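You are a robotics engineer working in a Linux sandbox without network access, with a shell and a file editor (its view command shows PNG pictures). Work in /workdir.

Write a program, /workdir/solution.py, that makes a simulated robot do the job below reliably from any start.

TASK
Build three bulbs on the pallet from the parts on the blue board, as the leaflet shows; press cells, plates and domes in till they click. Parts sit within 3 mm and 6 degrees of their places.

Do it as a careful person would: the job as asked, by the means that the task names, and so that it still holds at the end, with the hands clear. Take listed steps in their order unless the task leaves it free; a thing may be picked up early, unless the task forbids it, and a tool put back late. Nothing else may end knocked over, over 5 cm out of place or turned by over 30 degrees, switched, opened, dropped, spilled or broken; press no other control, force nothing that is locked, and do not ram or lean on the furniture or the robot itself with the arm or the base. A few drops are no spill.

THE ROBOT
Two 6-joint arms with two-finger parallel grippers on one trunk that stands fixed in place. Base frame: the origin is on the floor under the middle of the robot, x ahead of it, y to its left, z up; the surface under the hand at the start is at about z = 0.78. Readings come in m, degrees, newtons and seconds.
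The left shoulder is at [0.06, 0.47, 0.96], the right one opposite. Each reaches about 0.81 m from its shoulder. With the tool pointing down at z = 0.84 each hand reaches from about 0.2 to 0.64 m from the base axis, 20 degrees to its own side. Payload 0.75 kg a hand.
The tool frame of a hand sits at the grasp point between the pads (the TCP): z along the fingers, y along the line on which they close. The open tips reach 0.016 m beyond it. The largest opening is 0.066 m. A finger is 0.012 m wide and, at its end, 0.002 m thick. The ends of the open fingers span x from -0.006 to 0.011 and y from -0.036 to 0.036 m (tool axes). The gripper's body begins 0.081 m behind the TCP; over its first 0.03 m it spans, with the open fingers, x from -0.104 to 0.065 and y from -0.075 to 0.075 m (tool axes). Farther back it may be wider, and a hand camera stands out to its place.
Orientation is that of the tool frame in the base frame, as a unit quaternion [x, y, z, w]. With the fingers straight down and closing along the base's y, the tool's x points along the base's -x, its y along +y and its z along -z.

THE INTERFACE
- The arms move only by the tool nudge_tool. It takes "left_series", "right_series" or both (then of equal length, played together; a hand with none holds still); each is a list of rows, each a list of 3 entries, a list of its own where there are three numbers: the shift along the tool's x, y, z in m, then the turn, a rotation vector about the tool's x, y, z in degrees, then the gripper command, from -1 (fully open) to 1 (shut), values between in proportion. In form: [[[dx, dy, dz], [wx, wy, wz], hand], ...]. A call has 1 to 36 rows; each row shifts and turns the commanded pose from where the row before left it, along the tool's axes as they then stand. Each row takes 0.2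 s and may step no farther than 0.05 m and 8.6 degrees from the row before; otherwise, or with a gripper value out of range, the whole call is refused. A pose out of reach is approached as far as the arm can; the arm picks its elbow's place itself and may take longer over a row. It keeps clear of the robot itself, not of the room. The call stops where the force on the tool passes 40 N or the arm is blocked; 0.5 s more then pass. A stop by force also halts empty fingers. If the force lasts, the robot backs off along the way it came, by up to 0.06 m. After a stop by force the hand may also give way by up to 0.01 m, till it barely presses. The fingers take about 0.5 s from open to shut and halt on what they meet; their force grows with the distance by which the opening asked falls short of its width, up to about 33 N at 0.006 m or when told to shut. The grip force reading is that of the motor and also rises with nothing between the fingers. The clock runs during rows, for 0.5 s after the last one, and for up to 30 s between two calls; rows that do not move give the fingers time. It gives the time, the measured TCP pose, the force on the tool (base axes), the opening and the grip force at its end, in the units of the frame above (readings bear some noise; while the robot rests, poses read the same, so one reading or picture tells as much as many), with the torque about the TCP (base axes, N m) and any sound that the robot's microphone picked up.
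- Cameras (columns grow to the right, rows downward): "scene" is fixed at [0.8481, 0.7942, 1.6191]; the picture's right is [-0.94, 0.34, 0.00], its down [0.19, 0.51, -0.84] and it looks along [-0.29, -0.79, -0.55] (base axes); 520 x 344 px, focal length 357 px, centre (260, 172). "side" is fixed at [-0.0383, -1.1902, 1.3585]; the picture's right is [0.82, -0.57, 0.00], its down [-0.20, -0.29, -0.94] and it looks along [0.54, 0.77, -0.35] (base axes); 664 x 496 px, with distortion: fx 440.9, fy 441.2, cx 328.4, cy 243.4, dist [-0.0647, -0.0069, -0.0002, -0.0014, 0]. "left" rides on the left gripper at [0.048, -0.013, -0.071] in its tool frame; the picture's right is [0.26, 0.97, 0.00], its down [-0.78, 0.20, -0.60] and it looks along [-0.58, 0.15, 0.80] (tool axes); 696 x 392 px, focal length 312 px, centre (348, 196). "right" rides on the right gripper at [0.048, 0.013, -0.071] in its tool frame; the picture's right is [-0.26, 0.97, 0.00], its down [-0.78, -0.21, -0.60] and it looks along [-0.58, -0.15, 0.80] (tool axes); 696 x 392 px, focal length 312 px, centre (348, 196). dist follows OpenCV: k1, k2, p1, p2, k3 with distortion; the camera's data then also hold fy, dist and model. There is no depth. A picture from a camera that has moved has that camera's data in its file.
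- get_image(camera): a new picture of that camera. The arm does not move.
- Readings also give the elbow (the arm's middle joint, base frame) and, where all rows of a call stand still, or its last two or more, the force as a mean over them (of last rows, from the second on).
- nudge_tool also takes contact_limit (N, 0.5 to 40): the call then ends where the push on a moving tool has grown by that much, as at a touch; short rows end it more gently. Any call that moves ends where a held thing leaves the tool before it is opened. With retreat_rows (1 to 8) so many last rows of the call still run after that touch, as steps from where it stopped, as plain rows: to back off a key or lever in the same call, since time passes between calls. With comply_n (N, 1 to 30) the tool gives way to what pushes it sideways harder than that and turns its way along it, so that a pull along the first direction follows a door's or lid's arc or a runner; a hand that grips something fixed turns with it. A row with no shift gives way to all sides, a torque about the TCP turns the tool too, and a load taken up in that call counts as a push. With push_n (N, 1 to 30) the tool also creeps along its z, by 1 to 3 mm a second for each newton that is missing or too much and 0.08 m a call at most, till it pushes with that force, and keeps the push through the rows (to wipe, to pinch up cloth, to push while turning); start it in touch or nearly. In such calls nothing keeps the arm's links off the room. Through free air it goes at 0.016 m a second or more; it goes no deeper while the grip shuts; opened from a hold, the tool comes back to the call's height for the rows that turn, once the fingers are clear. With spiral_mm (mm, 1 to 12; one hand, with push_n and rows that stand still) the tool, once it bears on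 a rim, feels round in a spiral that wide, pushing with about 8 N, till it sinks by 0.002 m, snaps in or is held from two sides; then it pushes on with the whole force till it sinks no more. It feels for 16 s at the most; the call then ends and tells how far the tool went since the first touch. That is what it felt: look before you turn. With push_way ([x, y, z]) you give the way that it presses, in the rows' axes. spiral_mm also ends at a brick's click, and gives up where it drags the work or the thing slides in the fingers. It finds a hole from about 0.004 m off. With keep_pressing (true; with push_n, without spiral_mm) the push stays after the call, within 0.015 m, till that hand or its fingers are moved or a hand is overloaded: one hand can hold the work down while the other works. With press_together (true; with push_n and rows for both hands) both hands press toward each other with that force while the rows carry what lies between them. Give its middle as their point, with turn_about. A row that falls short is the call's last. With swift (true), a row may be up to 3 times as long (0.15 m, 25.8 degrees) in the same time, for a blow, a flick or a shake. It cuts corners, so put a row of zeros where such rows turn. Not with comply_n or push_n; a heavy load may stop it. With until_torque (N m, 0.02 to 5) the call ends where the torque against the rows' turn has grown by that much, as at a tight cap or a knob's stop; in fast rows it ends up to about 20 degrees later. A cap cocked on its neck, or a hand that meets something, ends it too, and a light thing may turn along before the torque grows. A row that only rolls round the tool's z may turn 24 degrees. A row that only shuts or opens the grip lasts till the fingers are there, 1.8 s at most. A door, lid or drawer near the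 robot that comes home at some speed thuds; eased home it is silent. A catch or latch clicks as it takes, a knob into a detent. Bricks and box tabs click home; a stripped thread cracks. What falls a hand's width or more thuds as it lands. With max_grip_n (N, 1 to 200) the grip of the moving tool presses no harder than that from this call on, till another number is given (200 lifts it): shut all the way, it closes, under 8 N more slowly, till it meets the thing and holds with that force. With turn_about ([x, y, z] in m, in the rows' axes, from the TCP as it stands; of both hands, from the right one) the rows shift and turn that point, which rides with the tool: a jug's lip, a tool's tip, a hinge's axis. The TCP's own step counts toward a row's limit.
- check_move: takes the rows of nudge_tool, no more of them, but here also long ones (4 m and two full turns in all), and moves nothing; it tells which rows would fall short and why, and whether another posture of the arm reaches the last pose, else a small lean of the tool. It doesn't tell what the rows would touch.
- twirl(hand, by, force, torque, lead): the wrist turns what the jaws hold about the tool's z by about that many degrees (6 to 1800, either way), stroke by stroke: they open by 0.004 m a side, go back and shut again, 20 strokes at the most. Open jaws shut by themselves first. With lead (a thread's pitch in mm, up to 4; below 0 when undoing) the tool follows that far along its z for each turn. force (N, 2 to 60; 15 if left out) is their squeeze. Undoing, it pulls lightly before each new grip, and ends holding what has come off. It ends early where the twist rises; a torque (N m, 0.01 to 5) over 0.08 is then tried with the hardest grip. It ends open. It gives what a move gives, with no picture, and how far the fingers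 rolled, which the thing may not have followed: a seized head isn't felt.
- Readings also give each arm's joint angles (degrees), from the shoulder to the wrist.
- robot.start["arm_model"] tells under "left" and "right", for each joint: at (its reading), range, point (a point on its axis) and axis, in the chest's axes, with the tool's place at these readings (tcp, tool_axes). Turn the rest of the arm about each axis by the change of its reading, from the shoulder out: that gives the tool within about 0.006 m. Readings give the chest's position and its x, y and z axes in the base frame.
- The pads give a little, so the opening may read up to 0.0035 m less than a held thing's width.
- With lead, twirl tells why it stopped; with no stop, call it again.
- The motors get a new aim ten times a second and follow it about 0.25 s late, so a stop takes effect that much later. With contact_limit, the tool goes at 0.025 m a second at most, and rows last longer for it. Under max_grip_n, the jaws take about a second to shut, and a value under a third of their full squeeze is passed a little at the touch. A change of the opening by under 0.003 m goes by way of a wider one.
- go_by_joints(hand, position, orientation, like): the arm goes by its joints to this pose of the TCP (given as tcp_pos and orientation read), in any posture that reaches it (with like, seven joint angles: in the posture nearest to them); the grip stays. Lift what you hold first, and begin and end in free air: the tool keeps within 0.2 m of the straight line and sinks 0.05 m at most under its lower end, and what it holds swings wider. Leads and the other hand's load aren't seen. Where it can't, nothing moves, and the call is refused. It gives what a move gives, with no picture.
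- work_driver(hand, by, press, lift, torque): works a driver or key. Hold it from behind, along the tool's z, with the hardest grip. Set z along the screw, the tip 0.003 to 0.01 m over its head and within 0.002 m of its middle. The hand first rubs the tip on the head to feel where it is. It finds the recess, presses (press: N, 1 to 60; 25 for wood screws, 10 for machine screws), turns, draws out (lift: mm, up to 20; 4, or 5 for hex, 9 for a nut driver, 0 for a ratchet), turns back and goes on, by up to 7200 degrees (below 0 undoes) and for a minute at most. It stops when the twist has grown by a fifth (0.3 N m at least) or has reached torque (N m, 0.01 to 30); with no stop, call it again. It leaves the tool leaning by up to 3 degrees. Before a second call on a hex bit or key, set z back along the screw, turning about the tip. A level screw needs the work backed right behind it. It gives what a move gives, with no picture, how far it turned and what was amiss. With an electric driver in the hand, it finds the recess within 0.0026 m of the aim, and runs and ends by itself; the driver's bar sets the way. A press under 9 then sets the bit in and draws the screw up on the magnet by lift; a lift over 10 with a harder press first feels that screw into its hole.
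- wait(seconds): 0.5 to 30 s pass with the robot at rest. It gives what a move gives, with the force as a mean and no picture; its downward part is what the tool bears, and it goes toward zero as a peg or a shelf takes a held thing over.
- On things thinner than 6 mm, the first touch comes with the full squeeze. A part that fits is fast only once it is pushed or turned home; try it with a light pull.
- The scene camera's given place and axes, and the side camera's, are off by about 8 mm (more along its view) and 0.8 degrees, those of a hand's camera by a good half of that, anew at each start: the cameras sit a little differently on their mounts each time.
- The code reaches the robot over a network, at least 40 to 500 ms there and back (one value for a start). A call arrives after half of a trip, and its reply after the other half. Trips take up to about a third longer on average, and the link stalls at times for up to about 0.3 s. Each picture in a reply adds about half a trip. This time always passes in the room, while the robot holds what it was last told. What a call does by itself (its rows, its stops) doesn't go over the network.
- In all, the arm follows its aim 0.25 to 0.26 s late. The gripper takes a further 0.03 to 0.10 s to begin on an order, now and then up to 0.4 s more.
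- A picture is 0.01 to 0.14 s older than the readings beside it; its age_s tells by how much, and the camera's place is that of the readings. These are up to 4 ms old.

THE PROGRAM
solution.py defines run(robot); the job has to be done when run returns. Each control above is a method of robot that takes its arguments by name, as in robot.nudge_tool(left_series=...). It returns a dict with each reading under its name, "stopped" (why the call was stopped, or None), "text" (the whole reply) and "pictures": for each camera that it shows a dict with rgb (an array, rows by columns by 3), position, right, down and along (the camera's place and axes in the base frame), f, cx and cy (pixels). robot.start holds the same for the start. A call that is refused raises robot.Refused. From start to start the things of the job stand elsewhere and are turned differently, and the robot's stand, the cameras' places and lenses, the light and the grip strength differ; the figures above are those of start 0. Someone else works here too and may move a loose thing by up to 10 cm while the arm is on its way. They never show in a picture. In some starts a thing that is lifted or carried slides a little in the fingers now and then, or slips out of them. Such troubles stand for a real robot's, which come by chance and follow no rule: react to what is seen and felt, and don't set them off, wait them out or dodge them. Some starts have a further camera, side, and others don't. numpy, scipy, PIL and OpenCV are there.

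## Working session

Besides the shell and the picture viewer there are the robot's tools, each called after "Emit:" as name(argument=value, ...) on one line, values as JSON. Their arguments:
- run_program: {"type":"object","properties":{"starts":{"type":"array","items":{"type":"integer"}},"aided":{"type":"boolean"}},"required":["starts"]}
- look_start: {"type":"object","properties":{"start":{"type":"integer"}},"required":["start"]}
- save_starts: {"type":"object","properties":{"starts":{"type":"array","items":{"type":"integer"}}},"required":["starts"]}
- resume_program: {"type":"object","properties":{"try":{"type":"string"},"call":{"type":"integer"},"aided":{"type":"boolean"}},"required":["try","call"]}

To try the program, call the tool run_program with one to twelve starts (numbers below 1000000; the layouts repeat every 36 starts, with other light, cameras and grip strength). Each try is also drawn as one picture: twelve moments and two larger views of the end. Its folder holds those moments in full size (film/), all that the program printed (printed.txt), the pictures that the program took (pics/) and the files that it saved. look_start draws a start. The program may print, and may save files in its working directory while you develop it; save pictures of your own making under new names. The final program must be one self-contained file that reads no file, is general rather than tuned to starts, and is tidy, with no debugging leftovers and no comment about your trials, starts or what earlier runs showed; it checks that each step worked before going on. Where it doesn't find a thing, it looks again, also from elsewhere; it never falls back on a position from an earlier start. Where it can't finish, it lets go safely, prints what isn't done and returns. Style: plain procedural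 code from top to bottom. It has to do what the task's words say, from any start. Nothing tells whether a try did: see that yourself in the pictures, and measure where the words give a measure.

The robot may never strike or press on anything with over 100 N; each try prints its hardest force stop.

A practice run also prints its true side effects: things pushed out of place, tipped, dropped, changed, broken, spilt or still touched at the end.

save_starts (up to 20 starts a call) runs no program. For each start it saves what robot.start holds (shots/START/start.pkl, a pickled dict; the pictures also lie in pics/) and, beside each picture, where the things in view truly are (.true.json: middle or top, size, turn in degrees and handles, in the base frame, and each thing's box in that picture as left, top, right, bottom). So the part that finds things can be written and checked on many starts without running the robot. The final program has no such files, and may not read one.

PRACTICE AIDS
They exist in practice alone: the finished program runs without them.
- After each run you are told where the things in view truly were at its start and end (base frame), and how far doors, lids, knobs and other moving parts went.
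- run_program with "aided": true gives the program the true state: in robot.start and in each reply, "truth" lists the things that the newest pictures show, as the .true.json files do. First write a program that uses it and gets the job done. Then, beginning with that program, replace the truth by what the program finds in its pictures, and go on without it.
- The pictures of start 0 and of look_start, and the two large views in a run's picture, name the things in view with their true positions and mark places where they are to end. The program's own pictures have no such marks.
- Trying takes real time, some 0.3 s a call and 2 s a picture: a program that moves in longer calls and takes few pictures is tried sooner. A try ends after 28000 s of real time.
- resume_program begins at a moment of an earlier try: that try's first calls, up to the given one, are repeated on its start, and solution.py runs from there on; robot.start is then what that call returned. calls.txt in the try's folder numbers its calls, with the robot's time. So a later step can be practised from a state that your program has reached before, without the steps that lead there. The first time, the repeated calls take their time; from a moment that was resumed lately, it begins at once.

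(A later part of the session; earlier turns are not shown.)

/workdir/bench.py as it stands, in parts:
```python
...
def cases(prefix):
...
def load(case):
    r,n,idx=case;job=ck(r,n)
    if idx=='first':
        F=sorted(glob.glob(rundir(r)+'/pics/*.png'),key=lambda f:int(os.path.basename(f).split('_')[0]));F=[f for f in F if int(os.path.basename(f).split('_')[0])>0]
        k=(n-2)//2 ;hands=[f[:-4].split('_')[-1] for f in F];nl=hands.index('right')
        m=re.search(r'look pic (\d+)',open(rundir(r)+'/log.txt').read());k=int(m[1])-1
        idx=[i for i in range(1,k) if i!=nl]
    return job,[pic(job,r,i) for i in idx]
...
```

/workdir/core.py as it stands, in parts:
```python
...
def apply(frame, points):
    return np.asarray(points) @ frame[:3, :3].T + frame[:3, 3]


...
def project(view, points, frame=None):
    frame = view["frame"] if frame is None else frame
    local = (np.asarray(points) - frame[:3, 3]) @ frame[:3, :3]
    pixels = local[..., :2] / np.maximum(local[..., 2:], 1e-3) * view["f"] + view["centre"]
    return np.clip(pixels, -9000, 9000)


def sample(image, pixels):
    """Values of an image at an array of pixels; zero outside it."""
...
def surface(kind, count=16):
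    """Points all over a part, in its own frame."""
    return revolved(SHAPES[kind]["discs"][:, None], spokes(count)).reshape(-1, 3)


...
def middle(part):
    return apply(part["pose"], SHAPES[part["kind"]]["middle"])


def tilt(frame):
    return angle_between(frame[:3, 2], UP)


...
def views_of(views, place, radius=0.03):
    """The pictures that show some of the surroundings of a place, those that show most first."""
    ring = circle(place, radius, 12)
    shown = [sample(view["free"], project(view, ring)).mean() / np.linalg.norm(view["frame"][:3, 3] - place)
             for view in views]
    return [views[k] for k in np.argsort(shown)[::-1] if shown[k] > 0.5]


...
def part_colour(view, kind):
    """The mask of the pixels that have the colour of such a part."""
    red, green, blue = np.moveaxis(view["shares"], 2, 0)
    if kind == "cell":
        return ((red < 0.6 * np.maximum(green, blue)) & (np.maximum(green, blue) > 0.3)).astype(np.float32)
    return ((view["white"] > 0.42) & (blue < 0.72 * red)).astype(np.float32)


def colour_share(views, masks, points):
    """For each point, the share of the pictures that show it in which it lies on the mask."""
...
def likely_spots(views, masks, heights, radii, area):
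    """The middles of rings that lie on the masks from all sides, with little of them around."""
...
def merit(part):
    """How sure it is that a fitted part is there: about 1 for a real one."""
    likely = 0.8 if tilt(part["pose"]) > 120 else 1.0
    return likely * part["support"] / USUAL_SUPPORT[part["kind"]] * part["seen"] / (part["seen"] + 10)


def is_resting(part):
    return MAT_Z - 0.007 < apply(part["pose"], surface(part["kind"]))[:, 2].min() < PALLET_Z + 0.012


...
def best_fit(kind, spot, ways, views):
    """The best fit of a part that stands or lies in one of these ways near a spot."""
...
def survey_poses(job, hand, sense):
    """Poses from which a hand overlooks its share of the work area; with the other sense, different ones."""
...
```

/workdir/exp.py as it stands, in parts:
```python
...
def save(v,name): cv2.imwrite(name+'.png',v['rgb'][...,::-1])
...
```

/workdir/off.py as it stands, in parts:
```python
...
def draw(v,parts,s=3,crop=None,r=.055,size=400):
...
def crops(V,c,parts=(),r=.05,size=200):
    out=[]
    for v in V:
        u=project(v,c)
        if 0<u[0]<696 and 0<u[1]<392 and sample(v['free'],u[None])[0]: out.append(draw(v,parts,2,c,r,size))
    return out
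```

```bash
cd /workdir; grep -vE "look pic|trace|settle|bear |NEW" runs/033_start0/log.txt | cut -c1-200
```

```text
===== 53 20 0.002 right 0.19852021926889377
    refit housing True merit 0.87 moved [-0.2  0.2  0.6  0.0 -0.0  0.0] foot [ 57.8  95.2 813.6] err [-0.3  0.1  0.5] tilt 0.1/0 foot 813
    grip 33.9
  spread 33.9/0N
  eased 33.9/0N
  lifted 34.2/0N
    hold pic 2 merit 0.72 seen 182 open 34.2 moved [-0.7 -0.3 -0.4 -0.1  0.5  0.0] err [0.4 0.4 0.3] tilt 0.3/1 foot 865
  wait 34.8/0N
  wait 35.4/0N
    hold pic 3 merit 0.68 seen 182 open 35.4 moved [ 0.9  0.6  0.4 -0.4  0.6  0.2] err [0.7 0.6 1.0] tilt 0.9/1 foot 871
   TAP aim [2.0 0.0] -> [-0.9 -0.9  7.9] [-0.5 -0.4  5.0] [ 0.2 -0.2  1.6] [0.2 0.4 1.4] open 34.5 F [-2.0, -0.8, 6.9]
   TAP aim [0.0 2.0] -> [-2.2  1.0  8.9] [-2.5  1.8  7.3] [-3.0  2.1  5.4] [-2.9  2.1  5.1] open 36.0 F [-0.7, 0.6, 1.8]
   TAP aim [-2.0  0.0] -> [-4.1 -2.4  9.7] [-5.8 -2.8  7.2] [-5.2 -1.8  4.8] [-4.5 -0.8  3.7] [-4.3 -0.6  3.6] open 36.0 F [2.1, 0.7, 6.9]
   TAP aim [ 0.0 -2.0] -> [-3.6 -3.3  8.9] [-4.3 -2.7  5.3] [-3.4 -1.2  3.7] [-2.7 -0.4  3.3] open 36.0 F [1.0, 0.5, 4.5]
   TAP aim [0 0] -> [-3.4 -1.3  8.6] [-2.7 -2.6  5.5] [-1.9 -1.7  3.4] [-1.7 -1.6  3.2] open 36.0 F [-0.2, -1.2, 4.8]
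    hold pic 4 merit 0.62 seen 180 open 36.0 moved [-2.9 -0.4  3.2  0.4 -0.6 -0.2] err [1.0 0.8 1.2] tilt 0.3/0 foot 813
    refit housing True merit 0.95 moved [ 1.3  0.1 -0.1  0.3 -0.4 -0.0] foot [ 59.1  95.3 813.4] err [-0.2  1.1  0.4] tilt 0.6/0 foot 813
===== 53 20 0.001 right 0.19851125919147153
    refit housing True merit 0.93 moved [ 1.0  0.1  0.6  0.3 -0.4  0.0] foot [ 59.0  95.1 813.6] err [-0.3  0.9  0.5] tilt 0.5/0 foot 813
    grip 35.1
  spread 35.1/0N
  eased 34.8/0N
  lifted 34.8/0N
    hold pic 7 merit 0.73 seen 185 open 34.8 moved [-0.8 -0.2 -0.4 -0.4 -0.1  0.1] err [0.2 1.1 0.1] tilt 0.5/0 foot 863
  wait 35.4/0N
  wait 35.7/0N
    hold pic 8 merit 0.74 seen 189 open 35.7 moved [ 0.7  0.4  0.5 -0.4  0.3  0.1] err [1.5 1.2 1.5] tilt 1.4/1 foot 869
   TAP aim [2.0 0.0] -> [1.1 0.2 9.9] [-2.3 -2.9  5.2] [-1.0 -0.7  4.2] [-1.1 -1.1  2.3] [-0.8 -0.5  2.0] open 36.3 F [0.2, -0.2, 2.0]
   TAP aim [0.0 2.0] -> [-5.1  0.9  7.9] [-4.0  2.3  4.9] [-3.1  1.6  1.9] [-1.8  3.1  1.6] open 36.0 F [-1.1, 0.3, 5.3]
   TAP aim [-2.0  0.0] -> [-3.7  0.7  9.1] [-2.9  1.4  8.2] [-3.5  0.9  5.2] [-3.4  1.0  3.2] [-2.9  1.4  2.6] open 36.3 F [1.4, 0.9, 3.4]
   TAP aim [ 0.0 -2.0] -> [-2.9 -2.1  9.1] [-2.9 -2.9  5.6] [-2.5 -2.3  3.2] [-1.8 -1.7  2.6] [-1.7 -1.7  2.4] open 36.0 F [0.0, -0.8, 4.5]
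   TAP aim [0 0] -> [-3.2 -0.1 10.9] [-3.1  0.3  8.3] [-4.5 -0.7  4.6] [-3.3 -0.7  2.6] [-2.5 -0.1  2.3] open 36.3 F [0.5, -0.4, 3.3]
    hold pic 9 merit 0.67 seen 180 open 36.3 moved [-2.6 -2.3  1.9  1.8 -1.0 -0.6] err [1.3 1.9 0.4] tilt 1.6/2 foot 812
    refit housing True merit 0.94 moved [-0.5  0.0 -0.3  0.3 -0.0  0.0] foot [ 58.4  95.1 813.3] err [0.1 0.8 0.3] tilt 0.8/0 foot 813
===== 53 30 0.0015 right 0.4745279175887625
    refit housing True merit 0.99 moved [ 0.2 -0.1  0.5  0.4 -0.4  0.0] foot [ 58.2  94.9 813.5] err [0.0 0.6 0.4] tilt 0.6/0 foot 813
    grip 32.7
  spread 32.7/0N
  eased 32.4/0N
  lifted 32.7/0N
    hold pic 12 merit 0.63 seen 143 open 32.7 moved [-2.9  0.6 -0.1 -2.1 -2.3  1.2] err [0.0 0.3 0.3] tilt 3.4/3 foot 863
  wait 33.6/0N
  wait 34.2/0N
    hold pic 13 merit 0.67 seen 147 open 34.2 moved [-0.4 -0.3  1.2  0.2 -1.0 -0.1] err [0.1 0.9 1.3] tilt 4.6/4 foot 867
   TAP aim [2.0 0.0] -> [-1.8 -2.3  8.8] [-1.0 -1.0  5.2] [-0.9 -1.5  2.1] [-0.6 -0.7  2.1] open 34.2 F [-0.5, 0.3, 4.7]
   TAP aim [0.0 2.0] -> [-3.5 -0.7  7.1] [-2.6  0.2  2.0] [-1.8  1.1  1.9] open 34.2 F [-1.0, -2.2, 5.5]
   TAP aim [-2.0  0.0] -> [-4.5 -2.6  6.8] [-4.3 -2.9  3.3] [-3.2 -1.9  3.0] open 34.2 F [-0.9, -1.0, 4.4]
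   TAP aim [ 0.0 -2.0] -> [-0.7 -5.8  8.0] [-2.1 -5.4  3.2] [-1.1 -4.0  3.0] open 34.2 F [-1.2, -0.1, 4.2]
   TAP aim [0 0] -> [-1.7 -0.9 12.1] [-0.7 -1.1 11.2] [-1.3 -1.5  9.6] [-1.0 -1.5  7.9] [-2.8 -2.2  4.1] open 34.5 F [-1.7, -0.9, 0.5]
   TAP aim [1.0 1.0] -> [-1.7  0.2  9.4] [-0.3  1.1  6.6] [-0.2  1.4  4.1] [0.1 1.4 2.3] [-0.1  1.7  2.1] open 34.2 F [-1.7, 0.5, 4.4]
    hold pic 14 merit 0.67 seen 150 open 34.2 moved [ 0.7 -1.5  0.8  0.7 -0.2 -0.3] err [-0.0  2.2  0.1] tilt 0.5/1 foot 813
    refit housing True merit 0.95 moved [ 1.1  0.2 -0.1  0.1 -0.2 -0.0] foot [ 59.4  95.1 813.4] err [0.0 0.8 0.3] tilt 0.8/0 foot 813
===== 53 0 0.0015 right 3.46137512930418
    refit housing True merit 0.94 moved [0.5 0.4 0.3 1.0 0.1 0.0] foot [ 58.5  95.4 813.3] err [-0.4  0.8  0.3] tilt 1.0/0 foot 813
    grip 37.2
  spread 37.2/0N
  eased 36.9/0N
  lifted 36.9/0N
    hold pic 17 merit 0.80 seen 119 open 36.9 moved [-1.7  0.1  0.3 -0.4 -0.5 -0.0] err [-1.5  2.6 -0.7] tilt 1.6/0 foot 863
  wait 37.2/0N
  wait 37.5/0N
    hold pic 18 merit 0.77 seen 124 open 37.5 moved [ 0.5 -1.3  0.4  1.0  0.4  0.0] err [-2.6  2.4 -0.3] tilt 2.1/2 foot 867
   TAP aim [2.0 0.0] -> [1.5 0.6 9.2] [ 1.6 -0.2  5.1] [ 2.0 -0.3  4.3] [ 2.0 -0.4  4.0] open 38.1 F [3.4, 3.8, 1.0]
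   TAP aim [0.0 2.0] -> [-0.4  1.3  9.1] [-0.2  1.3  9.0] open 38.7 F [-0.5, -1.1, 6.8]
   TAP aim [-2.0  0.0] -> [-2.4 -1.4  9.9] [-2.5 -1.5  6.0] [-4.0 -2.3  2.4] [-3.0 -1.2  1.6] [-3.0 -1.0  1.5] open 38.1 F [-0.5, 0.0, 7.5]
   TAP aim [ 0.0 -2.0] -> [-2.5 -3.0  9.7] [-2.6 -2.6  6.0] [-2.7 -2.3  2.5] [-2.5 -2.0  2.2] open 38.4 F [0.2, 1.4, 5.8]
   TAP aim [0 0] -> [-1.7 -0.1 10.9] [-2.0 -0.9  6.2] [-2.1 -0.1  1.7] [-1.3  0.7  1.4] open 38.1 F [4.3, 3.9, 8.1]
    hold pic 19 merit 0.76 seen 124 open 38.1 moved [-1.4  0.4  1.1 -0.3 -1.0 -0.0] err [-1.2  1.7  0.3] tilt 1.4/0 foot 813
    refit housing True merit 0.96 moved [-2.1 -1.1 -0.2 -0.4  1.0  0.0] foot [ 56.4  94.3 813.2] err [-0.9 -0.0  0.1] tilt 1.2/0 foot 813
```

```bash
cd /workdir
export OMP_NUM_THREADS=1; cat > t.py <<'E'
from bench import *
C=cases('031');print([(c[0][4:],c[1]) for c in C])
for name,n,kind,xy in (('031_start103',310,'cell',(-.132,.237)),):
    c=[c for c in C if c[0]==name and c[1]==n][0];job,V=load(c)
    for k,h,r,ways in SIGNS:
        if k!=kind: continue
        masks=[part_colour(v,k) for v in V];sp=likely_spots(V,masks,h,r,WORK_AREA);print(np.array(sp)*1000)
        for s in sp:
            if np.linalg.norm(s[:2]-xy)<.03:
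                near=views_of(V,s)[:8];p=best_fit(k,s,ways,near);print(s,len(near),middle(p)*1000,tilt(p['pose']),merit(p),is_resting(p),colour_share(V,masks,apply(p['pose'],surface(k))).mean())
    cr=crops(V,np.array([*xy,.81]),r=.07);print(len(cr));Image.fromarray(np.hstack(cr)).save('a.png')
E
python3 t.py
```

```text
[('start101', 40), ('start103', 44), ('start103', 125), ('start103', 256), ('start103', 310), ('start73', 44), ('start73', 119), ('start75', 44), ('start75', 264), ('start78', 42), ('start78', 146), ('start78', 186), ('start79', 40), ('start79', 191), ('start79', 253), ('start79', 341), ('start79', 377), ('start80', 40), ('start80', 158), ('start80', 217), ('start80', 253), ('start84', 44), ('start86', 42), ('start86', 232), ('start86', 270), ('start96', 44), ('start98', 44), ('start98', 105), ('start98', 156), ('start99', 42), ('start99', 125), ('start99', 165)]
[[-136.0  232.0  792.0]]
[-0.1  0.2  0.8] 5 [-131.2  236.0  813.0] 0.6961280139701105 0.7099400307210093 True 0.2625102079113708
2
```

```bash
cd /workdir && export OMP_NUM_THREADS=1; cat > t.py <<'E'
from bench import *
C=cases('031')
c=[c for c in C if c[0]=='031_start103' and c[1]==310][0];job,V=load(c)
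s=np.array([-.1312,.236,.813]);near=views_of(V,s)[:8]
out=[]
for v in near:
    out.append(np.vstack([draw(v,[],2,s,.06,200),draw(dict(v,rgb=np.dstack([part_colour(v,'cell')*255,v['free']*100,v['free']*0]).astype(np.uint8)),[],2,s,.06,200)]))
Image.fromarray(np.hstack(out)).save('a.png')
for sense in (1,-1):
  for h in HANDS:
    print(sense,h,[(np.array(p[:3,3])*100).round().astype(int).tolist() for p in survey_poses(job,h,sense)])
# coverage of the work area
xs,ys=np.meshgrid(np.arange(-.16,.226,.04),np.arange(-.53,.531,.06),indexing='ij');G=np.stack([xs,ys,0*xs+.81],-1)
print(sum(sample(v['free'],project(v,G)).astype(int) for v in V))
E
python3 t.py
```

```text
1 left [[0, 40, 107], [-5, 47, 106], [-10, 41, 106], [-13, 23, 106], [-7, 26, 106], [-1, 32, 108], [-11, 18, 108]]
1 right [[-10, -41, 106], [-7, -36, 106], [0, -44, 107], [0, -20, 107], [-5, -19, 106], [-10, -21, 106], [-10, 1, 106], [-6, 2, 106], [3, -7, 107], [-13, 15, 109], [-11, 10, 108]]
-1 left [[2, 46, 107], [-7, 37, 106], [-10, 40, 106], [-14, 22, 106], [-8, 24, 107], [-7, 23, 108], [-4, 18, 109]]
-1 right [[-11, -42, 106], [-7, -46, 106], [0, -37, 107], [2, -26, 107], [-7, -25, 106], [-10, -20, 106], [-10, -1, 106], [-5, -8, 106], [0, -2, 107], [0, 7, 108], [-18, 11, 108]]
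[[ 2  3  3  5  3  3  3  3  3  4  4  4  2  3  2  3  2  2]
 [ 5  5  5  5  5  3  4  4  4  5  4  3  3  2  3  5  5  4]
 [ 5  6  6  6  6  7  6  5  4  3  3  2  5  5  5  5  5  5]
 [ 5  4  5  6  7  8  7  6  6  5  3  5  6  7  8  6  5  5]
 [ 4  4  6  4  5  8  9  8  8  9 10  9  7  8  7  5  5  4]
 [ 4  4  7  6  6  6  6  8  9  9 10 11 10  8  6  5  5  4]
 [ 5  7  7  7  7  6  5  6  7 10 11 10 10  8  6  5  5  4]
 [ 6  8  6  7  7  7  6  8  7 10 11  9 10  9 10  7  5  4]
 [ 7  6  7  5  8  7  9  8  9 10  8  8  9  8 10  8  6  5]
 [ 6  5  6  4  7  8  9  8 10  8  8  8  8  9 10 10  6  5]]
```

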